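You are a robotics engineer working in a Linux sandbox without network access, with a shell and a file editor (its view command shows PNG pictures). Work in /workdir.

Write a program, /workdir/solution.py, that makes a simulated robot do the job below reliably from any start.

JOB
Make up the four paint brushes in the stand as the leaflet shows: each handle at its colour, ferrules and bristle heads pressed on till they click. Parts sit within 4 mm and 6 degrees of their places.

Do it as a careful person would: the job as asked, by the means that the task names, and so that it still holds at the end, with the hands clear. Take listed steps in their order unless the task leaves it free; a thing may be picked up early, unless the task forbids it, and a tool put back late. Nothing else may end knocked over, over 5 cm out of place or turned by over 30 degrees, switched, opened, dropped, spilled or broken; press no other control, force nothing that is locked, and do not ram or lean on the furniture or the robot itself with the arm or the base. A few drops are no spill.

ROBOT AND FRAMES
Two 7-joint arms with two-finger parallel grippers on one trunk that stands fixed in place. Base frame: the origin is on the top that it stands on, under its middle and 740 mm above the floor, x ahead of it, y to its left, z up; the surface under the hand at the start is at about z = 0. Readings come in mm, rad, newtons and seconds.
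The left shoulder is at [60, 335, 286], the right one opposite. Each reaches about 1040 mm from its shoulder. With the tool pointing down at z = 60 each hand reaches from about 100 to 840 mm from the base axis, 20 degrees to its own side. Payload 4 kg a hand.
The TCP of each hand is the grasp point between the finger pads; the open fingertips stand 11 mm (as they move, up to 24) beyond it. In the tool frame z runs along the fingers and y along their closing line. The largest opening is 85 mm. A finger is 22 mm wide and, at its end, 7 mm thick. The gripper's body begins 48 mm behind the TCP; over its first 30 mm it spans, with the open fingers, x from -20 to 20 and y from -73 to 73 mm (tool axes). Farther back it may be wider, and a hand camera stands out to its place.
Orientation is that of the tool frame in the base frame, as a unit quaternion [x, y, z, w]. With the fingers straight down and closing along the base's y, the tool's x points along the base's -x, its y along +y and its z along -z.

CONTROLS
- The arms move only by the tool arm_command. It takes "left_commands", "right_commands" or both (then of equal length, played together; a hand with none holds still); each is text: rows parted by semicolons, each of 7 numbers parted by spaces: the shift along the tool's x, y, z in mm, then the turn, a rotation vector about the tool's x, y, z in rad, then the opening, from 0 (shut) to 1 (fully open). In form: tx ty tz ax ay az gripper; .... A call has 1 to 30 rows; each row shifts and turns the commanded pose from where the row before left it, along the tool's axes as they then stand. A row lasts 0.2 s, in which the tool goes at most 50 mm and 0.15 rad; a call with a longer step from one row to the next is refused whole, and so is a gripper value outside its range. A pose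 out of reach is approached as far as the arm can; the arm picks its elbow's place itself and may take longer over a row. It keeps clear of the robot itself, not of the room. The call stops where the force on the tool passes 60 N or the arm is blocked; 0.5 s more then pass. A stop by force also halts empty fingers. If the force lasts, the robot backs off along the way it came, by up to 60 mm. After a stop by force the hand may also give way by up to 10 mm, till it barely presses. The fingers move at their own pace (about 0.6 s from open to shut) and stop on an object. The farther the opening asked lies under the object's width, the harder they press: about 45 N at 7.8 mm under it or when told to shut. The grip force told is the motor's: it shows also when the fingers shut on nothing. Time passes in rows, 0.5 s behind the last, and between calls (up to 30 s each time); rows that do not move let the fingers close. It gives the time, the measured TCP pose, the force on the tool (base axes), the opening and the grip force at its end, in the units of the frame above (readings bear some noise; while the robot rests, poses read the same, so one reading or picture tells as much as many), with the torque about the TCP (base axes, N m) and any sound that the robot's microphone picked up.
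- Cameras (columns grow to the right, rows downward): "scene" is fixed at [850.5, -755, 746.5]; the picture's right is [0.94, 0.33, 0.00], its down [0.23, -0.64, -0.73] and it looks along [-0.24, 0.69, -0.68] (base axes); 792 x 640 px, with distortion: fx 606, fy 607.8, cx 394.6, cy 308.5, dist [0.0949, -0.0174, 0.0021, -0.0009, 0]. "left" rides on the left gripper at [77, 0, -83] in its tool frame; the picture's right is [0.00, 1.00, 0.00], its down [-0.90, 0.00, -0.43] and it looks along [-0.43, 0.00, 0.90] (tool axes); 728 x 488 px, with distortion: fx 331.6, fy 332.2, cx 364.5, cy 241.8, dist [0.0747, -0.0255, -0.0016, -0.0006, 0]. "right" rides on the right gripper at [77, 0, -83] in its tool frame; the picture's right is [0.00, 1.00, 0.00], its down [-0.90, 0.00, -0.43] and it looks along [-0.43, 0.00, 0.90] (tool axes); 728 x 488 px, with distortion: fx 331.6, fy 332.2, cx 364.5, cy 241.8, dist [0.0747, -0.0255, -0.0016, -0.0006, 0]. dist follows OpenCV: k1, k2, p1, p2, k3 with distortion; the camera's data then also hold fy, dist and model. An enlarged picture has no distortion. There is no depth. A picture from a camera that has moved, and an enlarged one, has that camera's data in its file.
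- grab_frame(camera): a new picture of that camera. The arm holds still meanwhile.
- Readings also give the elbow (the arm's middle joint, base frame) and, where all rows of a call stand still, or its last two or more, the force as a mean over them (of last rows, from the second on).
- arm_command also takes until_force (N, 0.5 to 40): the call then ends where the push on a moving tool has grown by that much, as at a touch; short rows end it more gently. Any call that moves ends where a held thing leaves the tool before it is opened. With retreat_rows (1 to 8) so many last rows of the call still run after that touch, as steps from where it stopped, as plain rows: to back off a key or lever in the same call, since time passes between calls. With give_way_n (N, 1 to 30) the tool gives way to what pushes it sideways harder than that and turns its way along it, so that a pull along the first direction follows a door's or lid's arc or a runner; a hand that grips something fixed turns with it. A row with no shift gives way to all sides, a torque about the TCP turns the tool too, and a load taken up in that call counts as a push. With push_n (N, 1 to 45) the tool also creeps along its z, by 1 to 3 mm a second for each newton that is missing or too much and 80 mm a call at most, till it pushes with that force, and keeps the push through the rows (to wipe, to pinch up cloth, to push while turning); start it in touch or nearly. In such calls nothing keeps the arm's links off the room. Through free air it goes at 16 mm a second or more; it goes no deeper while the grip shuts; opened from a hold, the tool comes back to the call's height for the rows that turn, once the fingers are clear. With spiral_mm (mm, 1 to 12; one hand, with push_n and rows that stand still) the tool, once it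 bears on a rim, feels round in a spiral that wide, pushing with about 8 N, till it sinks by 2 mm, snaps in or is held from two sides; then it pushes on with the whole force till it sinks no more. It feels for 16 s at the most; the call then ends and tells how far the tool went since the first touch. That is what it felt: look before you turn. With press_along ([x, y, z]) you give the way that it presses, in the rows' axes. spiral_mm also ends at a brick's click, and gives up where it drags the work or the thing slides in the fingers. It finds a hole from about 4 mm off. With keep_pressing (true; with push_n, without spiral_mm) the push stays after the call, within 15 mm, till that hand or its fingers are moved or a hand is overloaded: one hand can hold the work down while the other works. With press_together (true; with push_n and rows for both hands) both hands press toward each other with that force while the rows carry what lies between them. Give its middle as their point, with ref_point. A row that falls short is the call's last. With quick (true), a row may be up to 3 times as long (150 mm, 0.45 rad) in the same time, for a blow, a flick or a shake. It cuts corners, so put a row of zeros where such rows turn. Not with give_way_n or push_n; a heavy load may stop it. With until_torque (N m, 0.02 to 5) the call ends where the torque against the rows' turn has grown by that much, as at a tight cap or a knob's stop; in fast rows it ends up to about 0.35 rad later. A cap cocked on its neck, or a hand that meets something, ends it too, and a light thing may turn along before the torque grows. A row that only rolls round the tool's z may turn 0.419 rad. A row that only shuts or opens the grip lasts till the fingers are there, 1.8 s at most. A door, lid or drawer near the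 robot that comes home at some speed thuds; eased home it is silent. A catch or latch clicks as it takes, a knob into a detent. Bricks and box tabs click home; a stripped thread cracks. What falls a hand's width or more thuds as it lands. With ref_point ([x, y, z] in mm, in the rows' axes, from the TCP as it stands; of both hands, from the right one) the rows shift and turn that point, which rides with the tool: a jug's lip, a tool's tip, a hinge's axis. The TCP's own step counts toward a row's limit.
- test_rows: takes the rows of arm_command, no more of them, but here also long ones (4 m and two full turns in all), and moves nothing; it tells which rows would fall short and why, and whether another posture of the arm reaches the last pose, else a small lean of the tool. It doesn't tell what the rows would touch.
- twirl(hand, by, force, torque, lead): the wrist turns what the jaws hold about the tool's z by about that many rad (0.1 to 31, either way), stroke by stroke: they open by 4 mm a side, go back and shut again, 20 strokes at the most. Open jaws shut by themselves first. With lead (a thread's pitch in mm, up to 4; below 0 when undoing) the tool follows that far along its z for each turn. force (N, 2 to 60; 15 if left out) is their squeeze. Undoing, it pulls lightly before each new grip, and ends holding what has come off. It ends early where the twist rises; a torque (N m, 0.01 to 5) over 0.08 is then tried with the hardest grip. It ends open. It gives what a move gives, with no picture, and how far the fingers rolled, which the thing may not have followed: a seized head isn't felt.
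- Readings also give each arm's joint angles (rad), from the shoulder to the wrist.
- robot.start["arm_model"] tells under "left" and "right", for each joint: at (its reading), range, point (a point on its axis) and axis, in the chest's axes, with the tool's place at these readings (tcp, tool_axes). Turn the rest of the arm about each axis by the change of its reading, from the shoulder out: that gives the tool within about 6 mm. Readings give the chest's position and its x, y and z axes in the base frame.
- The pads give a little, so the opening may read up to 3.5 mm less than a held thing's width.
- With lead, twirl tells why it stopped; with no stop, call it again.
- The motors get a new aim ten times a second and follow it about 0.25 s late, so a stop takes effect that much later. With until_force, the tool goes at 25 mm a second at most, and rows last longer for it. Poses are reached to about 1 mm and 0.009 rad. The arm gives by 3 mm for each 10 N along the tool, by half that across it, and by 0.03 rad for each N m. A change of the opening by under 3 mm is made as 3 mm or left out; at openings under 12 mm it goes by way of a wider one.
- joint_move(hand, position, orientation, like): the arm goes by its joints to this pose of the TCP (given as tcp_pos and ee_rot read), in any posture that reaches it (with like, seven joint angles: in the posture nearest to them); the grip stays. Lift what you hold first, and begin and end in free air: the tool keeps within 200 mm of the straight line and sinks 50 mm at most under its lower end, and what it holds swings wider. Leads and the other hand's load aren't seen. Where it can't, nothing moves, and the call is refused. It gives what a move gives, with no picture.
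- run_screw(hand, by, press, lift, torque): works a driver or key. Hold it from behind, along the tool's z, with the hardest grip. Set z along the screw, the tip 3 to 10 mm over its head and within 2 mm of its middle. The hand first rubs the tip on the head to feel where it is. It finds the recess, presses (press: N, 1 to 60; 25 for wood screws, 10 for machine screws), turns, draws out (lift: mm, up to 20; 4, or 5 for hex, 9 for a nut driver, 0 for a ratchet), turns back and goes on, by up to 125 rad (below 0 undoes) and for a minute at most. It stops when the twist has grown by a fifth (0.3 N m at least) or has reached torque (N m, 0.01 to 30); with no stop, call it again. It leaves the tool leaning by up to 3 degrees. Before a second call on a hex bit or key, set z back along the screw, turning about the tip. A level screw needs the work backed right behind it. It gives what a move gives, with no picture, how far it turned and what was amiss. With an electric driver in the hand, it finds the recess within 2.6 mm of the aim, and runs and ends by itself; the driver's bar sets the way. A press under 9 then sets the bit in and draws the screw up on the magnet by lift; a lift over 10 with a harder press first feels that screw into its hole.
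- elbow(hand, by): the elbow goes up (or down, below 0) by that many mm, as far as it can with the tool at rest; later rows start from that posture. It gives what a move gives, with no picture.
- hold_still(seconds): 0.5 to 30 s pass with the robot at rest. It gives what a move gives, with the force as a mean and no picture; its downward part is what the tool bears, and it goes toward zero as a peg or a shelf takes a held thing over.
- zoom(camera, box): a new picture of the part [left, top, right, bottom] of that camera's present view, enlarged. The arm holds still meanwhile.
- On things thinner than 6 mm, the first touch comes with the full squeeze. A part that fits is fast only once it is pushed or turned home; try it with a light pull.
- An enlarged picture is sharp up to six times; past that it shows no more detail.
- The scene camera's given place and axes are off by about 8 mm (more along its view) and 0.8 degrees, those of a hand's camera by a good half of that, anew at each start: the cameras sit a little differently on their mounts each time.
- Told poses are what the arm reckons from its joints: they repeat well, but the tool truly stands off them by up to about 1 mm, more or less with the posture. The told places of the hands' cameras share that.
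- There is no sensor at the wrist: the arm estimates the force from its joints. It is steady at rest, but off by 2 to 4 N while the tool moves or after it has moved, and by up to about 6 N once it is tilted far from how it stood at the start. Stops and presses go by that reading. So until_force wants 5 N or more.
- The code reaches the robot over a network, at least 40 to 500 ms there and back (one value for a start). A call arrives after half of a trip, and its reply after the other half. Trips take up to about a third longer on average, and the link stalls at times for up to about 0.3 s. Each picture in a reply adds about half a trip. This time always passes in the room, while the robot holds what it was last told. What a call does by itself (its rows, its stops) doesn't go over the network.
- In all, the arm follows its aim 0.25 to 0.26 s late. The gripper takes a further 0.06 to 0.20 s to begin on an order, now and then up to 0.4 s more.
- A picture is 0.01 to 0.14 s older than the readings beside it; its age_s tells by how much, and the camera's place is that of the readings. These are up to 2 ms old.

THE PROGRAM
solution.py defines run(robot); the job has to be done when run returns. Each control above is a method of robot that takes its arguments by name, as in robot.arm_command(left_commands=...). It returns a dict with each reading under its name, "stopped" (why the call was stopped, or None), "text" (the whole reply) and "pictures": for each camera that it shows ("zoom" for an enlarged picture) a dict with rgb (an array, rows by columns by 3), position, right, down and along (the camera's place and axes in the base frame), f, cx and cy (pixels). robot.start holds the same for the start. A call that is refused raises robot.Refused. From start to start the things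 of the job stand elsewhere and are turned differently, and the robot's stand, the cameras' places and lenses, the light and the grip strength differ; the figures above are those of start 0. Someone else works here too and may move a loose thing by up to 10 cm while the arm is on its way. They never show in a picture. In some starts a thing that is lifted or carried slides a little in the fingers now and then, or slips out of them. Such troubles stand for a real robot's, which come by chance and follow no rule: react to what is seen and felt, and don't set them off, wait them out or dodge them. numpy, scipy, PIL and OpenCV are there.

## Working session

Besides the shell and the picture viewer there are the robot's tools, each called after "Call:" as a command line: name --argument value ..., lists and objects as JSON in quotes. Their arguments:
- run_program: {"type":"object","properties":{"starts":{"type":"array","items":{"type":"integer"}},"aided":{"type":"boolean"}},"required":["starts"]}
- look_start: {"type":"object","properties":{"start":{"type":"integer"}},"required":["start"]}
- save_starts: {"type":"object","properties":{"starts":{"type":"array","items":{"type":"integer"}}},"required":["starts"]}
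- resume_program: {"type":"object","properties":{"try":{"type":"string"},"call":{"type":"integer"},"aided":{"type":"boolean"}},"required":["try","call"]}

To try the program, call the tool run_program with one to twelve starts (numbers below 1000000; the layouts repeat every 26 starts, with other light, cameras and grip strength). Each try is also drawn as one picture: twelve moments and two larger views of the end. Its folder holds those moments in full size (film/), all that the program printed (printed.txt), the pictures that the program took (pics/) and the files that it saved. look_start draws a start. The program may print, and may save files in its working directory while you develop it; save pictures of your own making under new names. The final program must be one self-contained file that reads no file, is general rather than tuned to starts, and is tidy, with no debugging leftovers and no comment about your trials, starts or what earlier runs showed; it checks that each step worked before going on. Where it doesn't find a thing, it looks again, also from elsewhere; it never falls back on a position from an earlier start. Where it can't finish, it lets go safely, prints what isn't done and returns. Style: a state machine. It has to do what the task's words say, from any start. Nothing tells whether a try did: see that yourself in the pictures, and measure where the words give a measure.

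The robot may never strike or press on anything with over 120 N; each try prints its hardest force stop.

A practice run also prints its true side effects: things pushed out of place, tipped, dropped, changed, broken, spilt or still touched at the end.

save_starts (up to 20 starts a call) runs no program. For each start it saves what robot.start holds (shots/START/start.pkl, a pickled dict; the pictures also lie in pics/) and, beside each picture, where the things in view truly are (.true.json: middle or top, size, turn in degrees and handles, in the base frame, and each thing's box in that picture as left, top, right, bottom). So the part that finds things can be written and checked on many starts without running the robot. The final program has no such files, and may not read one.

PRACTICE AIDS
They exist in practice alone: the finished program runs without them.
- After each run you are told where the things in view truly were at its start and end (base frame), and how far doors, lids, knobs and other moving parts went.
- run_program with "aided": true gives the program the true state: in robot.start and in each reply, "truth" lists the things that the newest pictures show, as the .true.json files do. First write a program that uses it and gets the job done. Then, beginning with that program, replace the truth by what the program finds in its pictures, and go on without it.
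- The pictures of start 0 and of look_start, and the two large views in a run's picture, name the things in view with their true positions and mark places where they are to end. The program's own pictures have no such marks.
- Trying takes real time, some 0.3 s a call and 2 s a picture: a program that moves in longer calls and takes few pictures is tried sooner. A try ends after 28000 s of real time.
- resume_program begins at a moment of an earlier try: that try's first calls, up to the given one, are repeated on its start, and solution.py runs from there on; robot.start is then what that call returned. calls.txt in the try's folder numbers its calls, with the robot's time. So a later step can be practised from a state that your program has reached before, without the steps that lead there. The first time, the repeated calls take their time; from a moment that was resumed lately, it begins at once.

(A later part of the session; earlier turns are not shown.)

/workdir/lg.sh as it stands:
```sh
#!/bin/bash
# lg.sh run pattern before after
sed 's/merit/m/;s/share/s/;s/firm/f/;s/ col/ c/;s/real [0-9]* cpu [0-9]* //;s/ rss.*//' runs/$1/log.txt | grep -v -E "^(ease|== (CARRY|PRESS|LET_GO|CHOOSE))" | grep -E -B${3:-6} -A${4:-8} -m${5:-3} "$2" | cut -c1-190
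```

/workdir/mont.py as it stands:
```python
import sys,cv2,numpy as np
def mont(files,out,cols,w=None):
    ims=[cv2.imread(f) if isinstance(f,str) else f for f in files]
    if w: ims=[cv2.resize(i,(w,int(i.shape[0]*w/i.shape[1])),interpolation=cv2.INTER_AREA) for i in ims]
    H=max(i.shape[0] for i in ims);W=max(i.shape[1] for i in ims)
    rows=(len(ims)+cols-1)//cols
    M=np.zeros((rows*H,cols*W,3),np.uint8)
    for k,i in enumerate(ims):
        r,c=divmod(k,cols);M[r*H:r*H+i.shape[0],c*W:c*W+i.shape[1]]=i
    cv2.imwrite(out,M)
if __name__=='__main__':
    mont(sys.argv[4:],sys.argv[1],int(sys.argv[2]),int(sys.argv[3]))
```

Call:
run_program --starts '[1,2,9,10,11,12,13,14,15,16]' --aided true

```text
start 1: the program ran to its end; ended at 868 s after 558 calls; force stops 0; side effects: none; picture: runs/014_start1/film.png
truly, at the start (base frame, mm): blue brush handle middle [532.0, -325.0, 17.0], turned 90.0 degrees; orange brush handle middle [532.0, -220.0, 17.0], turned 90.0 degrees; yellow brush handle middle [532.0, 290.0, 17.0], turned 90.0 degrees; red brush handle middle [532.0, 380.0, 17.0], turned 90.0 degrees; double tin ferrule middle [693.0, -365.0, 18.0], turned 10.0 degrees; twin bristle head middle [729.0, 93.0, 15.0], turned 164.0 degrees; twin bristle head middle [624.0, 208.0, 15.0], turned -120.0 degrees; wide tin ferrule middle [662.0, -195.0, 18.0], turned -119.0 degrees; wide bristle head middle [683.0, 226.0, 44.0], turned 90.0 degrees; medium tin ferrule middle [683.0, -120.0, 26.0], turned 90.0 degrees; medium bristle head middle [683.0, 312.0, 44.0], turned 90.0 degrees; narrow tin ferrule middle [762.0, 16.0, 13.0], turned -8.0 degrees; narrow bristle head middle [683.0, 379.0, 44.0], turned 90.0 degrees; brush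 leaflet middle [244.0, -22.0, 133.0], turned 74.0 degrees; brush stand middle [533.0, 35.0, 40.0], turned 90.0 degrees; brush job board middle [583.0, 35.0, 9.0], turned 90.0 degrees
truly, at the end (base frame, mm): blue brush handle middle [533.0, -90.0, 102.0], turned -89.0 degrees; orange brush handle middle [533.0, 10.0, 102.0], turned -90.0 degrees; yellow brush handle middle [533.0, 95.0, 102.0], turned -90.0 degrees; red brush handle middle [533.0, 163.0, 102.0], turned -90.0 degrees; double tin ferrule middle [533.0, -90.0, 185.0], turned 91.0 degrees; twin bristle head middle [533.0, -109.0, 218.0], turned 90.0 degrees; twin bristle head middle [533.0, -70.0, 218.0], turned 91.0 degrees; wide tin ferrule middle [533.0, 10.0, 185.0], turned 90.0 degrees; wide bristle head middle [533.0, 10.0, 218.0], turned 90.0 degrees; medium tin ferrule middle [533.0, 95.0, 185.0], turned 90.0 degrees; medium bristle head middle [533.0, 95.0, 218.0], turned 90.0 degrees; narrow tin ferrule middle [533.0, 163.0, 185.0], turned 90.0 degrees; narrow bristle head middle [533.0, 163.0, 218.0], turned 90.0 degrees; brush leaflet middle [244.0, -22.0, 133.0], turned 74.0 degrees
All four brushes are made up.

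start 2: the program ran to its end; ended at 993 s after 574 calls; force stops 0; side effects: none; picture: runs/014_start2/film.png
truly, at the start (base frame, mm): blue brush handle middle [676.0, -278.0, 17.0], turned 135.0 degrees; orange brush handle middle [602.0, -204.0, 17.0], turned 135.0 degrees; yellow brush handle middle [241.0, 157.0, 17.0], turned 135.0 degrees; red brush handle middle [178.0, 220.0, 17.0], turned 135.0 degrees; double tin ferrule middle [843.0, -150.0, 18.0], turned -63.0 degrees; twin bristle head middle [497.0, 115.0, 44.0], turned 135.0 degrees; twin bristle head middle [363.0, 143.0, 15.0], turned -143.0 degrees; wide tin ferrule middle [664.0, -80.0, 18.0], turned -150.0 degrees; wide bristle head middle [394.0, 218.0, 44.0], turned 135.0 degrees; medium tin ferrule middle [596.0, -62.0, 18.0], turned 89.0 degrees; medium bristle head middle [333.0, 279.0, 44.0], turned 135.0 degrees; narrow tin ferrule middle [653.0, 47.0, 18.0], turned 157.0 degrees; narrow bristle head middle [285.0, 327.0, 44.0], turned 135.0 degrees; brush leaflet middle [278.0, -220.0, 133.0], turned 133.0 degrees; brush stand middle [423.0, -23.0, 40.0], turned 135.0 degrees; brush job board middle [458.0, 13.0, 9.0], turned 135.0 degrees
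truly, at the end (base frame, mm): blue brush handle middle [511.0, -111.0, 102.0], turned -45.0 degrees; orange brush handle middle [440.0, -40.0, 102.0], turned -45.0 degrees; yellow brush handle middle [381.0, 20.0, 102.0], turned -45.0 degrees; red brush handle middle [332.0, 68.0, 102.0], turned -45.0 degrees; double tin ferrule middle [511.0, -111.0, 185.0], turned 135.0 degrees; twin bristle head middle [497.0, -97.0, 218.0], turned 135.0 degrees; twin bristle head middle [525.0, -124.0, 218.0], turned 135.0 degrees; wide tin ferrule middle [440.0, -40.0, 185.0], turned 135.0 degrees; wide bristle head middle [440.0, -40.0, 218.0], turned 135.0 degrees; medium tin ferrule middle [381.0, 20.0, 185.0], turned 135.0 degrees; medium bristle head middle [381.0, 20.0, 218.0], turned -45.0 degrees; narrow tin ferrule middle [332.0, 68.0, 185.0], turned 135.0 degrees; narrow bristle head middle [332.0, 68.0, 218.0], turned -45.0 degrees; brush leaflet middle [278.0, -220.0, 133.0], turned 133.0 degrees; brush stand middle [423.0, -23.0, 40.0], turned 135.0 degrees
APPROACH: the left arm was stopped: stopped in row 25 (left hand): the arm was blocked (upper arm on something outside); the commanded pose is now the measured one
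APPROACH: the left arm was stopped: stopped in row 3 (left hand): the arm was blocked (upper arm on something outside); the commanded pose is now the measured one
APPROACH: the left arm was stopped: stopped in row 3 (left hand): the arm was blocked (upper arm on something outside); the commanded pose is now the measured one
All four brushes are made up.

start 9: the program ran to its end; ended at 1088 s after 580 calls; force stops 0; side effects: none; picture: runs/014_start9/film.png
truly, at the start (base frame, mm): blue brush handle middle [217.0, -181.0, 17.0], turned 45.0 degrees; orange brush handle middle [291.0, -107.0, 17.0], turned 45.0 degrees; yellow brush handle middle [652.0, 253.0, 17.0], turned 45.0 degrees; red brush handle middle [715.0, 317.0, 17.0], turned 45.0 degrees; double tin ferrule middle [336.0, -349.0, 18.0], turned -10.0 degrees; twin bristle head middle [626.0, -39.0, 44.0], turned 66.0 degrees; twin bristle head middle [667.0, -5.0, 15.0], turned -54.0 degrees; wide tin ferrule middle [407.0, -197.0, 18.0], turned 35.0 degrees; wide bristle head middle [713.0, 101.0, 44.0], turned 45.0 degrees; medium tin ferrule middle [513.0, -173.0, 18.0], turned 100.0 degrees; medium bristle head middle [774.0, 162.0, 44.0], turned 45.0 degrees; narrow tin ferrule middle [552.0, -86.0, 18.0], turned 36.0 degrees; narrow bristle head middle [822.0, 209.0, 44.0], turned 45.0 degrees; brush leaflet middle [344.0, 298.0, 133.0], turned 39.0 degrees; brush stand middle [472.0, 72.0, 40.0], turned 45.0 degrees; brush job board middle [508.0, 37.0, 9.0], turned 45.0 degrees
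truly, at the end (base frame, mm): blue brush handle middle [384.0, -16.0, 102.0], turned -135.0 degrees; orange brush handle middle [455.0, 55.0, 102.0], turned -135.0 degrees; yellow brush handle middle [515.0, 115.0, 102.0], turned -135.0 degrees; red brush handle middle [563.0, 163.0, 102.0], turned 45.0 degrees; double tin ferrule middle [384.0, -16.0, 185.0], turned -135.0 degrees; twin bristle head middle [398.0, -2.0, 218.0], turned -135.0 degrees; twin bristle head middle [370.0, -29.0, 218.0], turned 45.0 degrees; wide tin ferrule middle [455.0, 55.0, 185.0], turned 45.0 degrees; wide bristle head middle [455.0, 55.0, 218.0], turned 45.0 degrees; medium tin ferrule middle [515.0, 115.0, 185.0], turned 45.0 degrees; medium bristle head middle [515.0, 115.0, 218.0], turned 45.0 degrees; narrow tin ferrule middle [563.0, 163.0, 185.0], turned 45.0 degrees; narrow bristle head middle [563.0, 163.0, 218.0], turned 45.0 degrees; brush leaflet middle [344.0, 298.0, 133.0], turned 39.0 degrees; brush stand middle [473.0, 72.0, 40.0], turned 45.0 degrees; brush job board middle [508.0, 37.0, 9.0], turned 45.0 degrees
PICK: the left hand met something 12 mm short of the orange handle
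PICK: the yellow handle slipped out of the left hand
All four brushes are made up.

start 10: the program ran to its end; ended at 924 s after 551 calls; force stops 0; side effects: none; picture: runs/014_start10/film.png
truly, at the start (base frame, mm): blue brush handle middle [712.0, -243.0, 17.0], turned 135.0 degrees; orange brush handle middle [637.0, -169.0, 17.0], turned 135.0 degrees; yellow brush handle middle [277.0, 192.0, 17.0], turned 135.0 degrees; red brush handle middle [213.0, 256.0, 17.0], turned 135.0 degrees; double tin ferrule middle [869.0, -100.0, 18.0], turned -122.0 degrees; twin bristle head middle [533.0, 150.0, 44.0], turned 135.0 degrees; twin bristle head middle [535.0, 226.0, 15.0], turned 111.0 degrees; wide tin ferrule middle [748.0, -99.0, 18.0], turned -139.0 degrees; wide bristle head middle [429.0, 254.0, 44.0], turned 135.0 degrees; medium tin ferrule middle [728.0, 22.0, 18.0], turned -56.0 degrees; medium bristle head middle [368.0, 315.0, 44.0], turned 135.0 degrees; narrow tin ferrule middle [602.0, -20.0, 18.0], turned -90.0 degrees; narrow bristle head middle [321.0, 362.0, 44.0], turned 135.0 degrees; brush stand middle [458.0, 13.0, 40.0], turned 135.0 degrees; brush leaflet middle [257.0, -163.0, 133.0], turned 144.0 degrees; brush job board middle [494.0, 48.0, 9.0], turned 135.0 degrees
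truly, at the end (base frame, mm): blue brush handle middle [547.0, -76.0, 102.0], turned -45.0 degrees; orange brush handle middle [476.0, -5.0, 102.0], turned -45.0 degrees; yellow brush handle middle [416.0, 55.0, 102.0], turned -45.0 degrees; red brush handle middle [368.0, 103.0, 102.0], turned -45.0 degrees; double tin ferrule middle [547.0, -76.0, 185.0], turned 135.0 degrees; twin bristle head middle [533.0, -62.0, 218.0], turned 136.0 degrees; twin bristle head middle [560.0, -89.0, 218.0], turned 135.0 degrees; wide tin ferrule middle [476.0, -5.0, 185.0], turned 135.0 degrees; wide bristle head middle [476.0, -5.0, 218.0], turned 135.0 degrees; medium tin ferrule middle [416.0, 55.0, 185.0], turned 135.0 degrees; medium bristle head middle [416.0, 55.0, 218.0], turned 135.0 degrees; narrow tin ferrule middle [368.0, 103.0, 185.0], turned 135.0 degrees; narrow bristle head middle [368.0, 104.0, 218.0], turned 135.0 degrees; brush leaflet middle [257.0, -163.0, 133.0], turned 144.0 degrees; brush stand middle [458.0, 13.0, 40.0], turned 135.0 degrees
All four brushes are made up.

start 11: the program ran to its end; ended at 997 s after 589 calls; force stops 0; side effects: none; picture: runs/014_start11/film.png
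truly, at the start (base frame, mm): blue brush handle middle [217.0, -181.0, 17.0], turned 45.0 degrees; orange brush handle middle [291.0, -107.0, 17.0], turned 45.0 degrees; yellow brush handle middle [652.0, 253.0, 17.0], turned 45.0 degrees; red brush handle middle [715.0, 317.0, 17.0], turned 45.0 degrees; double tin ferrule middle [281.0, -332.0, 18.0], turned 148.0 degrees; twin bristle head middle [631.0, -46.0, 15.0], turned 127.0 degrees; twin bristle head middle [623.0, 92.0, 15.0], turned 59.0 degrees; wide tin ferrule middle [423.0, -221.0, 18.0], turned 57.0 degrees; wide bristle head middle [713.0, 101.0, 44.0], turned 45.0 degrees; medium tin ferrule middle [533.0, -170.0, 18.0], turned -113.0 degrees; medium bristle head middle [774.0, 162.0, 44.0], turned 45.0 degrees; narrow tin ferrule middle [583.0, -85.0, 18.0], turned -85.0 degrees; narrow bristle head middle [822.0, 209.0, 44.0], turned 45.0 degrees; brush leaflet middle [366.0, 340.0, 133.0], turned 50.0 degrees; brush stand middle [472.0, 72.0, 40.0], turned 45.0 degrees; brush job board middle [508.0, 37.0, 9.0], turned 45.0 degrees
truly, at the end (base frame, mm): blue brush handle middle [384.0, -16.0, 102.0], turned -135.0 degrees; orange brush handle middle [454.0, 54.0, 102.0], turned 45.0 degrees; yellow brush handle middle [515.0, 115.0, 102.0], turned -135.0 degrees; red brush handle middle [563.0, 162.0, 102.0], turned -135.0 degrees; double tin ferrule middle [384.0, -16.0, 185.0], turned 45.0 degrees; twin bristle head middle [370.0, -30.0, 218.0], turned 45.0 degrees; twin bristle head middle [397.0, -3.0, 218.0], turned 45.0 degrees; wide tin ferrule middle [454.0, 54.0, 185.0], turned 45.0 degrees; wide bristle head middle [454.0, 54.0, 218.0], turned 45.0 degrees; medium tin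 ferrule middle [515.0, 115.0, 185.0], turned 45.0 degrees; medium bristle head middle [515.0, 115.0, 218.0], turned -135.0 degrees; narrow tin ferrule middle [563.0, 162.0, 185.0], turned 45.0 degrees; narrow bristle head middle [563.0, 162.0, 218.0], turned 45.0 degrees; brush leaflet middle [366.0, 340.0, 133.0], turned 50.0 degrees; brush stand middle [472.0, 72.0, 40.0], turned 45.0 degrees; brush job board middle [508.0, 37.0, 9.0], turned 45.0 degrees
HAND_OVER: no clear way for the left arm
HAND_OVER: no clear way for the left arm
HAND_OVER: no clear way for the left arm
HAND_OVER: no clear way for the left arm
HAND_OVER: no clear way for the left arm
HAND_OVER: no clear way for the left arm
All four brushes are made up.

start 12: the program ran to its end; ended at 1032 s after 467 calls; force stops 0; side effects: br ferrule narrow on the floor; picture: runs/014_start12/film.png
truly, at the start (base frame, mm): blue brush handle middle [482.0, -375.0, 17.0], turned 90.0 degrees; orange brush handle middle [482.0, -270.0, 17.0], turned 90.0 degrees; yellow brush handle middle [482.0, 240.0, 17.0], turned 90.0 degrees; red brush handle middle [482.0, 330.0, 17.0], turned 90.0 degrees; double tin ferrule middle [674.0, -351.0, 18.0], turned 151.0 degrees; twin bristle head middle [693.0, 37.0, 15.0], turned 114.0 degrees; twin bristle head middle [584.0, 151.0, 15.0], turned 173.0 degrees; wide tin ferrule middle [614.0, -260.0, 18.0], turned 90.0 degrees; wide bristle head middle [633.0, 176.0, 44.0], turned 90.0 degrees; medium tin ferrule middle [617.0, -148.0, 18.0], turned 10.0 degrees; medium bristle head middle [633.0, 262.0, 44.0], turned 90.0 degrees; narrow tin ferrule middle [663.0, -47.0, 18.0], turned -72.0 degrees; narrow bristle head middle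 [633.0, 329.0, 44.0], turned 90.0 degrees; brush stand middle [483.0, -15.0, 40.0], turned 90.0 degrees; brush job board middle [533.0, -15.0, 9.0], turned 90.0 degrees; brush leaflet middle [192.0, -23.0, 133.0], turned 84.0 degrees
truly, at the end (base frame, mm): blue brush handle middle [483.0, -140.0, 102.0], turned -90.0 degrees; orange brush handle middle [483.0, -40.0, 102.0], turned -90.0 degrees; yellow brush handle middle [483.0, 45.0, 102.0], turned -90.0 degrees; red brush handle middle [483.0, 113.0, 102.0], turned -90.0 degrees; double tin ferrule middle [483.0, -140.0, 185.0], turned 90.0 degrees; twin bristle head middle [693.0, 37.0, 15.0], turned 114.0 degrees; twin bristle head middle [584.0, 151.0, 15.0], turned 173.0 degrees; wide tin ferrule middle [483.0, -40.0, 185.0], turned 90.0 degrees; wide bristle head middle [633.0, 176.0, 44.0], turned 90.0 degrees; medium tin ferrule middle [483.0, 45.0, 185.0], turned 90.0 degrees; medium bristle head middle [633.0, 262.0, 44.0], turned 90.0 degrees; narrow tin ferrule middle [593.0, 31.0, -731.0], turned -75.0 degrees; narrow bristle head middle [633.0, 329.0, 44.0], turned 90.0 degrees; brush leaflet middle [192.0, -23.0, 133.0], turned 84.0 degrees; brush stand middle [483.0, -15.0, 40.0], turned 90.0 degrees
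PICK: the left hand met something 12 mm short of the red handle
HAND_OVER: the narrow ferrule slipped out of the right hand
Not home: narrow ferrule, first twin head, second twin head, wide head, medium head, narrow head

start 13: the program ran to its end; ended at 867 s after 541 calls; force stops 0; side effects: none; picture: runs/014_start13/film.png
truly, at the start (base frame, mm): blue brush handle middle [482.0, -375.0, 17.0], turned 90.0 degrees; orange brush handle middle [482.0, -270.0, 17.0], turned 90.0 degrees; yellow brush handle middle [482.0, 240.0, 17.0], turned 90.0 degrees; red brush handle middle [482.0, 330.0, 17.0], turned 90.0 degrees; double tin ferrule middle [634.0, -430.0, 18.0], turned -61.0 degrees; twin bristle head middle [633.0, 29.0, 44.0], turned 90.0 degrees; twin bristle head middle [691.0, 46.0, 15.0], turned 61.0 degrees; wide tin ferrule middle [617.0, -244.0, 18.0], turned -40.0 degrees; wide bristle head middle [633.0, 176.0, 44.0], turned 90.0 degrees; medium tin ferrule middle [677.0, -156.0, 18.0], turned -171.0 degrees; medium bristle head middle [633.0, 262.0, 44.0], turned 90.0 degrees; narrow tin ferrule middle [604.0, -85.0, 18.0], turned 3.0 degrees; narrow bristle head middle [633.0, 329.0, 44.0], turned 90.0 degrees; brush stand middle [483.0, -15.0, 40.0], turned 90.0 degrees; brush leaflet middle [194.0, -31.0, 133.0], turned 91.0 degrees; brush job board middle [533.0, -15.0, 9.0], turned 90.0 degrees
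truly, at the end (base frame, mm): blue brush handle middle [483.0, -140.0, 102.0], turned -90.0 degrees; orange brush handle middle [483.0, -40.0, 102.0], turned -90.0 degrees; yellow brush handle middle [483.0, 45.0, 102.0], turned -90.0 degrees; red brush handle middle [483.0, 113.0, 102.0], turned -90.0 degrees; double tin ferrule middle [483.0, -140.0, 185.0], turned 90.0 degrees; twin bristle head middle [483.0, -120.0, 218.0], turned -90.0 degrees; twin bristle head middle [483.0, -159.0, 218.0], turned 90.0 degrees; wide tin ferrule middle [483.0, -40.0, 185.0], turned 90.0 degrees; wide bristle head middle [483.0, -40.0, 218.0], turned 90.0 degrees; medium tin ferrule middle [483.0, 45.0, 185.0], turned 90.0 degrees; medium bristle head middle [483.0, 45.0, 218.0], turned -90.0 degrees; narrow tin ferrule middle [483.0, 113.0, 185.0], turned 90.0 degrees; narrow bristle head middle [483.0, 113.0, 218.0], turned 90.0 degrees; brush leaflet middle [194.0, -31.0, 133.0], turned 91.0 degrees; brush stand middle [483.0, -15.0, 40.0], turned 90.0 degrees
All four brushes are made up.

start 14: the program ran to its end; ended at 1171 s after 583 calls; force stops 0; side effects: none; picture: runs/014_start14/film.png
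truly, at the start (base frame, mm): blue brush handle middle [217.0, -181.0, 17.0], turned 45.0 degrees; orange brush handle middle [291.0, -107.0, 17.0], turned 45.0 degrees; yellow brush handle middle [652.0, 253.0, 17.0], turned 45.0 degrees; red brush handle middle [715.0, 317.0, 17.0], turned 45.0 degrees; double tin ferrule middle [317.0, -343.0, 18.0], turned -43.0 degrees; twin bristle head middle [585.0, 8.0, 44.0], turned 53.0 degrees; twin bristle head middle [658.0, -11.0, 15.0], turned -41.0 degrees; wide tin ferrule middle [407.0, -221.0, 18.0], turned 12.0 degrees; wide bristle head middle [713.0, 101.0, 44.0], turned 45.0 degrees; medium tin ferrule middle [449.0, -103.0, 18.0], turned -142.0 degrees; medium bristle head middle [774.0, 162.0, 44.0], turned 45.0 degrees; narrow tin ferrule middle [561.0, -50.0, 18.0], turned 84.0 degrees; narrow bristle head middle [822.0, 210.0, 44.0], turned 45.0 degrees; brush leaflet middle [340.0, 287.0, 133.0], turned 42.0 degrees; brush stand middle [472.0, 72.0, 40.0], turned 45.0 degrees; brush job board middle [508.0, 37.0, 9.0], turned 45.0 degrees
truly, at the end (base frame, mm): blue brush handle middle [384.0, -16.0, 102.0], turned -135.0 degrees; orange brush handle middle [455.0, 55.0, 102.0], turned 45.0 degrees; yellow brush handle middle [515.0, 114.0, 102.0], turned -135.0 degrees; red brush handle middle [563.0, 163.0, 102.0], turned -135.0 degrees; double tin ferrule middle [384.0, -16.0, 185.0], turned -135.0 degrees; twin bristle head middle [398.0, -2.0, 218.0], turned 45.0 degrees; twin bristle head middle [370.0, -30.0, 218.0], turned 45.0 degrees; wide tin ferrule middle [455.0, 55.0, 185.0], turned 45.0 degrees; wide bristle head middle [455.0, 55.0, 218.0], turned 45.0 degrees; medium tin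 ferrule middle [515.0, 114.0, 185.0], turned 45.0 degrees; medium bristle head middle [515.0, 114.0, 218.0], turned 45.0 degrees; narrow tin ferrule middle [563.0, 163.0, 185.0], turned 45.0 degrees; narrow bristle head middle [563.0, 163.0, 218.0], turned 45.0 degrees; brush leaflet middle [340.0, 287.0, 133.0], turned 42.0 degrees; brush stand middle [473.0, 72.0, 40.0], turned 45.0 degrees; brush job board middle [508.0, 37.0, 9.0], turned 45.0 degrees
All four brushes are made up.

start 15: the program ran to its end; ended at 942 s after 569 calls; force stops 0; side effects: none; picture: runs/014_start15/film.png
truly, at the start (base frame, mm): blue brush handle middle [217.0, -181.0, 17.0], turned 45.0 degrees; orange brush handle middle [291.0, -107.0, 17.0], turned 45.0 degrees; yellow brush handle middle [652.0, 253.0, 17.0], turned 45.0 degrees; red brush handle middle [715.0, 317.0, 17.0], turned 45.0 degrees; double tin ferrule middle [347.0, -313.0, 18.0], turned 9.0 degrees; twin bristle head middle [610.0, -3.0, 44.0], turned 45.0 degrees; twin bristle head middle [667.0, -23.0, 15.0], turned 112.0 degrees; wide tin ferrule middle [421.0, -182.0, 18.0], turned 22.0 degrees; wide bristle head middle [713.0, 101.0, 44.0], turned 45.0 degrees; medium tin ferrule middle [499.0, -147.0, 18.0], turned -100.0 degrees; medium bristle head middle [774.0, 162.0, 44.0], turned 45.0 degrees; narrow tin ferrule middle [510.0, -67.0, 18.0], turned -36.0 degrees; narrow bristle head middle [822.0, 209.0, 44.0], turned 45.0 degrees; brush leaflet middle [367.0, 337.0, 133.0], turned 41.0 degrees; brush stand middle [472.0, 72.0, 40.0], turned 45.0 degrees; brush job board middle [508.0, 37.0, 9.0], turned 45.0 degrees
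truly, at the end (base frame, mm): blue brush handle middle [384.0, -16.0, 102.0], turned -135.0 degrees; orange brush handle middle [455.0, 55.0, 102.0], turned 45.0 degrees; yellow brush handle middle [515.0, 115.0, 102.0], turned -135.0 degrees; red brush handle middle [563.0, 162.0, 102.0], turned -135.0 degrees; double tin ferrule middle [384.0, -16.0, 185.0], turned -135.0 degrees; twin bristle head middle [398.0, -2.0, 218.0], turned 45.0 degrees; twin bristle head middle [371.0, -30.0, 218.0], turned 45.0 degrees; wide tin ferrule middle [455.0, 55.0, 185.0], turned 45.0 degrees; wide bristle head middle [455.0, 55.0, 218.0], turned 45.0 degrees; medium tin ferrule middle [515.0, 115.0, 185.0], turned 45.0 degrees; medium bristle head middle [515.0, 115.0, 218.0], turned 45.0 degrees; narrow tin ferrule middle [563.0, 162.0, 185.0], turned 44.0 degrees; narrow bristle head middle [563.0, 162.0, 218.0], turned 44.0 degrees; brush leaflet middle [367.0, 337.0, 133.0], turned 41.0 degrees; brush stand middle [472.0, 72.0, 40.0], turned 45.0 degrees; brush job board middle [508.0, 37.0, 9.0], turned 45.0 degrees
HAND_OVER: the red handle slipped out of the left hand
All four brushes are made up.

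start 16: the program ran to its end; ended at 927 s after 553 calls; force stops 0; side effects: none; picture: runs/014_start16/film.png
truly, at the start (base frame, mm): blue brush handle middle [712.0, -243.0, 17.0], turned 135.0 degrees; orange brush handle middle [637.0, -169.0, 17.0], turned 135.0 degrees; yellow brush handle middle [277.0, 192.0, 17.0], turned 135.0 degrees; red brush handle middle [213.0, 256.0, 17.0], turned 135.0 degrees; double tin ferrule middle [819.0, -192.0, 18.0], turned 141.0 degrees; twin bristle head middle [533.0, 150.0, 44.0], turned 135.0 degrees; twin bristle head middle [570.0, 210.0, 14.0], turned -149.0 degrees; wide tin ferrule middle [741.0, -58.0, 26.0], turned 135.0 degrees; wide bristle head middle [429.0, 254.0, 44.0], turned 135.0 degrees; medium tin ferrule middle [697.0, 33.0, 18.0], turned 15.0 degrees; medium bristle head middle [368.0, 315.0, 44.0], turned 135.0 degrees; narrow tin ferrule middle [666.0, 97.0, 18.0], turned 180.0 degrees; narrow bristle head middle [321.0, 362.0, 44.0], turned 135.0 degrees; brush leaflet middle [280.0, -153.0, 133.0], turned 136.0 degrees; brush stand middle [458.0, 13.0, 40.0], turned 135.0 degrees; brush job board middle [494.0, 48.0, 9.0], turned 135.0 degrees
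truly, at the end (base frame, mm): blue brush handle middle [546.0, -76.0, 102.0], turned -45.0 degrees; orange brush handle middle [476.0, -5.0, 102.0], turned -45.0 degrees; yellow brush handle middle [416.0, 55.0, 102.0], turned -45.0 degrees; red brush handle middle [368.0, 103.0, 102.0], turned -45.0 degrees; double tin ferrule middle [546.0, -76.0, 185.0], turned 135.0 degrees; twin bristle head middle [533.0, -62.0, 218.0], turned 135.0 degrees; twin bristle head middle [560.0, -89.0, 218.0], turned 135.0 degrees; wide tin ferrule middle [476.0, -5.0, 185.0], turned 135.0 degrees; wide bristle head middle [476.0, -5.0, 218.0], turned 135.0 degrees; medium tin ferrule middle [416.0, 55.0, 185.0], turned 135.0 degrees; medium bristle head middle [416.0, 55.0, 218.0], turned 135.0 degrees; narrow tin ferrule middle [368.0, 103.0, 185.0], turned 135.0 degrees; narrow bristle head middle [368.0, 103.0, 218.0], turned 135.0 degrees; brush leaflet middle [280.0, -153.0, 133.0], turned 136.0 degrees; brush stand middle [458.0, 13.0, 40.0], turned 135.0 degrees
PICK: the right hand met something 7 mm short of the red handle
All four brushes are made up.
```

```bash
cd /workdir; tr() { awk -v a=$2 -v b=$3 '$1>=a && $1<=b' runs/$1/trace.txt; }; cat > trc.sh <<'E'
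#!/bin/bash
awk -v a=$2 -v b=$3 '$1>=a && $1<=b' /workdir/runs/$1/trace.txt | sed 's/  */ /g;s/, / /g'
E
chmod +x trc.sh; for s in 2 9 12 16 11; do echo "--- $s"; ./lg.sh 014_start$s '!!! [A-Z_]*:' 3 2 2; done
```

```text
--- 2
   fit 34 seated blue handle m 0.59 s 0.59 f 0.48 c 0.69 seen 594 at [  -1.8 -124.8  101.2] err [-2.  -0.1 -0.9] tilt 0.5/0 
== APPROACH medium ferrule right clock 368 call 205
   > l the left upper arm leant on something, up to 60 N hardest press of base, trunk or arm so far: 59 N stopped in row 25 (left hand): the arm was blocked (upper arm on something outside);
!!! APPROACH: the left arm was stopped: stopped in row 25 (left hand): the arm was blocked (upper arm on something outside); the commanded pose is now the measured one
== RECOVER medium ferrule right clock 380 call 206
   fit 35 track double ferrule m 0.57 s 0.61 f 0.36 c 0.72 seen 188 at [ 206.4 -388.2   17.4] err [-1.  -1.2 -1. ] tilt 90.0/90 g1.8
== APPROACH wide ferrule right clock 380 call 208
   > l the left upper arm leant on something, up to 70 N hardest press of base, trunk or arm so far: 69 N stopped in row 3 (left hand): the arm was blocked (upper arm on something outside); 
!!! APPROACH: the left arm was stopped: stopped in row 3 (left hand): the arm was blocked (upper arm on something outside); the commanded pose is now the measured one
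== RECOVER wide ferrule right clock 387 call 209
   fit 36 track double ferrule m 0.56 s 0.61 f 0.36 c 0.72 seen 188 at [ 206.4 -387.9   17.4] err [-1.  -0.9 -1. ] tilt 90.0/90 g2.2
--- 9
== APPROACH orange handle left clock 113 call 47
   fit 15 track orange handle m 0.61 s 0.64 f 0.59 c 0.61 seen 826 at [  -1.7 -255.    17.5] err [-0.5 -0.4  0.6] tilt 89.7/90 
== PICK orange handle left clock 133 call 52
!!! PICK: the left hand met something 12 mm short of the orange handle
== RECOVER orange handle left clock 140 call 56
   fit 16 track orange handle m 0.15 s 0.12 f 0.11 c 0.21 seen 827 at [  -0.6 -252.3   17.1] err [-26.3 -11.9   0.2] tilt 89.6/90 
--
   fit 23 track yellow handle m 0.71 s 0.70 f 0.60 c 0.82 seen 512 at [ -1.8 254.6  17.2] err [-0.9 -0.6  0.4] tilt 89.8/90 
== PICK yellow handle left clock 221 call 103
   > l stopped in row 4 (left hand): the held thing left the tool; the commanded pose is now the measured one
!!! PICK: the yellow handle slipped out of the left hand
== RECOVER yellow handle left clock 229 call 107
   fit 24 found yellow handle m 0.65 s 0.80 f 0.62 c 0.74 seen 270 at [ -0.2 255.3  17.1] err [-0.  -0.6  0.4] tilt 89.7/90 
--- 12
== APPROACH red handle left clock 113 call 44
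   fit 15 track red handle m 0.65 s 0.68 f 0.46 c 0.83 seen 370 at [ -2.3 344.6  17. ] err [-1.2 -0.2 -0.2] tilt 89.9/90 
== PICK red handle left clock 129 call 48
!!! PICK: the left hand met something 12 mm short of the red handle
== RECOVER red handle left clock 137 call 52
   fit 16 track red handle m 0.11 s 0.18 f 0.04 c 0.10 seen 356 at [ -1.3 340.9  17.1] err [-46.2  23.1  -0. ] tilt 89.8/90 
--
== PICK narrow ferrule right clock 541 call 258
== HAND_OVER narrow ferrule right clock 552 call 264
   > r heard: thud stopped in row 13 (right hand): the held thing left the tool; the commanded pose is now the measured one
!!! HAND_OVER: the narrow ferrule slipped out of the right hand
== RECOVER narrow ferrule right clock 556 call 265
   > r heard: thud
--- 16
== APPROACH red handle right clock 240 call 122
   fit 25 track red handle m 0.66 s 0.66 f 0.57 c 0.77 seen 655 at [ -2.2 345.   17.2] err [-0.3 -0.6 -0.1] tilt 89.8/90 
== PICK red handle right clock 252 call 127
!!! PICK: the right hand met something 7 mm short of the red handle
== RECOVER red handle right clock 258 call 131
   fit 26 track red handle m 0.06 s 0.05 f 0.05 c 0.08 seen 649 at [ -2.1 338.6  17.2] err [28.1 41.1 -0. ] tilt 89.8/90 
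--- 11
   fit 45 track double ferrule m 0.69 s 0.76 f 0.66 c 0.65 seen 391 at [ 151.7 -419.9   17.7] err [-0.1  0.4 -1. ] tilt 90.1/90 g1.7
== PICK double ferrule left clock 545 call 301
== HAND_OVER double ferrule left clock 555 call 307
!!! HAND_OVER: no clear way for the left arm
== RECOVER double ferrule left clock 555 call 307
== HAND_OVER double ferrule left clock 555 call 307
!!! HAND_OVER: no clear way for the left arm
== RECOVER double ferrule left clock 555 call 307
== HAND_OVER double ferrule left clock 555 call 307
```

```bash
cd /workdir && ./trc.sh 014_start2 194 214 | grep " l "; echo; ./trc.sh 014_start9 48 57; echo; ./trc.sh 014_start12 45 53; ./trc.sh 014_start12 262 267; echo;  ./trc.sh 014_start16 123 132; echo; ./trc.sh 014_start11 305 309;  grep -h "track.*merit 0.[0-3]" runs/01[234]_*/log.txt | cut -c1-150; python mont.py m1.png 2 790 shots/2/pics/000_scene.png runs/014_start2/film/0[67]*.png shots/4/pics/000_scene.png
```

```text
196 l [ 510.5 -112.8 243. ] z [-0.01 -0.01 -1.0] F [-1.7 -2.8 -0.8] w 16.8 q [0.83 0.85 0.2 0.75 -0.17 1.55 0.09]
197 l [ 510.8 -113. 234.7] z [-0.01 -0.01 -1.0] F [ 0.2 -1.9 -1.1] w 16.8 q [0.84 0.86 0.2 0.78 -0.17 1.52 0.09]
198 l [ 510.9 -112.9 235.8] z [-0.01 -0.01 -1.0] F [ 0.1 -1.1 -0.8] w 16.8 q [0.84 0.86 0.2 0.77 -0.17 1.52 0.09]
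199 l [ 510.9 -112.9 235.6] z [-0.01 -0.01 -1.0] F [ 0.1 -1.1 -0.8] w 16.8 q [0.84 0.86 0.2 0.77 -0.17 1.52 0.09]
200 l [ 511.4 -112.3 179.1] z [-0.01 -0.0 -1.0] F [ 0. -0.3 -0.4] w 16.8 q [0.84 0.88 0.19 0.9 -0.16 1.38 0.1]
201 l [ 510.5 -112.2 178.9] z [-0.01 -0.01 -1.0] F [0.4 0.7 0. ] w 16.8 q [0.84 0.88 0.19 0.91 -0.16 1.37 0.1]
202 l [ 510.5 -112.2 178.7] z [-0.01 -0.01 -1.0] F [ 0.5 1. -0.5] w 32.7 q [0.84 0.88 0.19 0.91 -0.16 1.37 0.1]
203 l [ 511.4 -110.6 247.1] z [-0.01 -0.01 -1.0] F [ 1. -1.3 -0.1] w 32.7 q [0.83 0.85 0.19 0.75 -0.15 1.55 0.08]
206 l [224.4 215.4 384.7] z [0.19 -0.24 -0.95] F [-1.5 -1.5 -0.9] w 32.7 q [0.66 -0.51 0.12 2.0 -0.06 1.36 -2.72]
209 l [218.9 216.3 380.8] z [0.17 -0.24 -0.96] F [-0.9 1.4 0.6] w 32.7 q [0.64 -0.51 0.11 2.0 -0.06 1.37 -2.75]
212 l [216.8 217. 378.2] z [0.17 -0.23 -0.96] F [ 1.3 -0.2 -1.4] w 32.7 q [0.61 -0.51 0.09 2.01 -0.07 1.37 -2.75]

48 r [ 501.1 -280. 386.7] z [-0.03 0.33 -0.94] F [-1.9 -3.1 1.1] w 85.2 q [-0.28 0.35 -0.26 1.24 -0.24 1.61 -1.45]
49 l [ 314. -133. 89.8] z [-0.01 -0.0 -1.0] F [ 1.4 -0.4 0.9] w 85.2 q [0.79 0.8 -0.48 1.5 0.41 0.95 -0.6]
50 l [ 314. -132.9 89.8] z [-0.01 -0.0 -1.0] F [ 1.3 -0.4 0.9] w 42.3 q [0.79 0.8 -0.48 1.5 0.41 0.95 -0.6]
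53 l [ 315.4 -132.3 59.5] z [-0.01 -0.0 -1.0] F [0.8 0. 2.2] w 42.3 q [0.8 0.85 -0.46 1.52 0.43 0.88 -0.61]
54 l [ 316.4 -132. 59.9] z [-0.0 0.01 -1.0] F [0.9 0.1 1.2] w 42.3 q [0.8 0.85 -0.45 1.51 0.43 0.89 -0.62]
55 l [ 315.5 -132. 60.1] z [-0.0 0.01 -1.0] F [ 1.2 -0.2 0.6] w 42.3 q [0.8 0.84 -0.45 1.52 0.43 0.89 -0.62]
56 l [ 314.6 -132.2 46.9] z [0.0 0.01 -1.0] F [0.4 0.1 1. ] w 42.3 q [0.82 0.86 -0.44 1.52 0.44 0.86 -0.63]
57 l [ 316.6 -131.6 89.6] z [-0.01 -0.01 -1.0] F [ 0.9 -0.2 -0.7] w 42.3 q [0.78 0.8 -0.48 1.5 0.4 0.94 -0.58]

45 l [516.4 330.1 86.5] z [-0.01 -0.01 -1.0] F [ 1.1 -0.2 0.9] w 85.2 q [-0.01 0.62 -0.01 1.78 0.0 0.75 0.01]
46 l [516.4 330.2 86.7] z [-0.01 -0.0 -1.0] F [ 1.1 -0.2 0.9] w 42.7 q [-0.01 0.62 -0.01 1.78 0.0 0.75 0.0]
49 l [516.1 329.4 59.1] z [-0.0 0.0 -1.0] F [ 0.7 -0.7 0.6] w 42.7 q [0.0 0.67 0.0 1.8 0.0 0.67 -0.01]
50 l [516.3 329.4 59.4] z [0.0 0.0 -1.0] F [ 0.6 -0.9 0.7] w 42.7 q [-0.0 0.67 -0.0 1.8 0.01 0.67 -0.0]
51 l [516.2 330.8 59.2] z [-0.0 0.0 -1.0] F [ 0.7 -1.3 0.3] w 42.7 q [-0.0 0.67 -0.0 1.8 0.01 0.67 0.0]
52 l [515.5 329.3 46.5] z [0.0 -0.0 -1.0] F [-0.3 -0.7 1.5] w 42.7 q [-0.01 0.7 -0.01 1.81 0.0 0.63 0.0]
53 l [517.7 329.9 87.9] z [-0.01 0.0 -1.0] F [ 1. -1.1 0.4] w 42.7 q [-0.0 0.62 -0.0 1.77 0.0 0.75 -0.01]
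262 r [665.2 -47. 34.6] z [-0.0 0.0 -1.0] F [0.9 0.9 2. ] w 44.9 q [0.29 1.16 -0.42 0.84 0.41 1.2 -0.32]
263 r [665.3 -46.7 34.6] z [0.0 0.01 -1.0] F [1.5 0.2 0.2] w 28.8 q [0.29 1.16 -0.42 0.86 0.41 1.18 -0.32]
264 r [665. -46.2 69.5] z [0.0 0.0 -1.0] F [ 2.9 -1. -0.1] w 28.8 q [0.29 1.12 -0.45 0.82 0.42 1.26 -0.32]
265 r [606.6 54.8 200.5] z [-0.01 0.69 -0.72] F [ 1.1 -1.2 -0.9] w 0.0 q [0.0 0.89 -0.61 1.27 -0.35 0.83 -1.25]
266 r [606.4 54.9 200.6] z [-0.01 0.69 -0.72] F [ 1. -1.2 -0.7] w 12.0 q [0.0 0.89 -0.61 1.27 -0.35 0.83 -1.25]

123 l [355.4 442.8 384.9] z [0.08 -0.33 -0.94] F [ 0.1 0.9 -0.5] w 32.7 q [-0.06 0.08 0.67 1.6 -0.35 1.65 -1.08]
124 r [238.4 281.6 88.3] z [-0.0 -0.0 -1.0] F [0.4 1.7 0.8] w 38.7 q [1.05 1.05 -0.6 0.98 0.54 1.24 -0.78]
125 r [238.1 281.6 87.9] z [-0.0 -0.0 -1.0] F [0.2 1.4 0.4] w 42.9 q [1.05 1.06 -0.6 0.98 0.54 1.24 -0.78]
128 r [239.2 280.2 58.8] z [-0.0 -0.0 -1.0] F [1.4 1.7 1.2] w 42.9 q [1.05 1.09 -0.58 1.01 0.55 1.18 -0.79]
129 r [238.2 281. 59. ] z [-0.0 -0.0 -1.0] F [1.7 1.7 1. ] w 42.9 q [1.05 1.09 -0.58 1.01 0.55 1.18 -0.79]
130 r [238.5 280. 60.2] z [-0.0 0.01 -1.0] F [1.7 1.1 0.6] w 42.9 q [1.05 1.08 -0.58 1.03 0.55 1.17 -0.81]
131 r [238. 281.1 41.1] z [-0.01 -0.0 -1.0] F [0. 0.9 2.2] w 43.2 q [1.06 1.11 -0.57 1.02 0.55 1.15 -0.8]
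132 r [238.5 280.1 87.5] z [-0.01 0.0 -1.0] F [-0.7 1.4 0.7] w 42.9 q [1.05 1.05 -0.58 1.0 0.52 1.23 -0.78]

305 l [ 280.3 -333.5 23.4] z [-0.01 -0.0 -1.0] F [-2.6 0.2 -0.7] w 85.3 q [1.07 1.33 -0.78 0.6 0.77 1.38 0.64]
306 l [ 280.2 -333.4 23.6] z [-0.01 -0.0 -1.0] F [-2.3 1.1 0. ] w 80.0 q [1.07 1.33 -0.78 0.6 0.77 1.37 0.64]
307 l [ 279.8 -333.4 58.6] z [-0.01 -0.0 -1.0] F [ 0.3 -0.2 -1.8] w 80.0 q [1.07 1.3 -0.82 0.57 0.79 1.44 0.64]
308 l [539.4 5.2 72.7] z [0.0 -0.0 -1.0] F [-0.4 1.3 -1. ] w 80.0 q [0.27 0.97 -0.65 1.29 0.6 1.08 -0.2]
309 l [537.9 4.6 23.7] z [-0.0 -0.0 -1.0] F [-3.2 0.1 1.8] w 80.0 q [0.29 1.03 -0.61 1.32 0.63 0.98 -0.23]
   fit 25 track orange handle merit 0.06 share 0.05 firm 0.05 col 0.07 seen 681 at [ -10.  -253.9   17.3] err [-30.9  54.8   0.7] tilt 89.5/90 
   fit 30 track red handle merit 0.06 share 0.06 firm 0.04 col 0.08 seen 663 at [ -0.1 350.2  17.2] err [-76.4 -40.8  -0.7] tilt 89.6/90 
   fit 53 track narrow ferrule merit 0.16 share 0.20 firm 0.18 col 0.10 seen 176 at [-113.2   90.5   23.4] err [-112.5 -213.3    4.6] tilt 90.0/90 g0.
   fit 56 track double ferrule merit 0.12 share 0.06 firm 0.16 col 0.15 seen 215 at [233.8 -97.9  45. ] err [ 92.9 284.2  27.2] tilt 89.7/90 g0.1
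   fit 22 track blue handle merit 0.05 share 0.03 firm 0.05 col 0.07 seen 865 at [   0.3 -359.9   17.2] err [ 15.9 -80.6   0.1] tilt 89.6/90 
   fit 44 track double ferrule merit 0.08 share 0.07 firm 0.10 col 0.08 seen 381 at [ 159.8 -402.1   17.5] err [ 66.7 -10.2  -1. ] tilt 90.0/90 g2.4
   fit 45 track wide ferrule merit 0.08 share 0.07 firm 0.13 col 0.05 seen 301 at [ 127.7 -281.8   17.5] err [ 48.2 -51.7  -0.5] tilt 90.0/90 g2.6
   fit 16 track red handle merit 0.11 share 0.18 firm 0.04 col 0.10 seen 356 at [ -1.3 340.9  17.1] err [-46.2  23.1  -0. ] tilt 89.8/90 
   fit 26 track red handle merit 0.06 share 0.05 firm 0.05 col 0.08 seen 649 at [ -2.1 338.6  17.2] err [28.1 41.1 -0. ] tilt 89.8/90 
   fit 16 track orange handle merit 0.15 share 0.12 firm 0.11 col 0.21 seen 827 at [  -0.6 -252.3   17.1] err [-26.3 -11.9   0.2] tilt 89.6/90 
```

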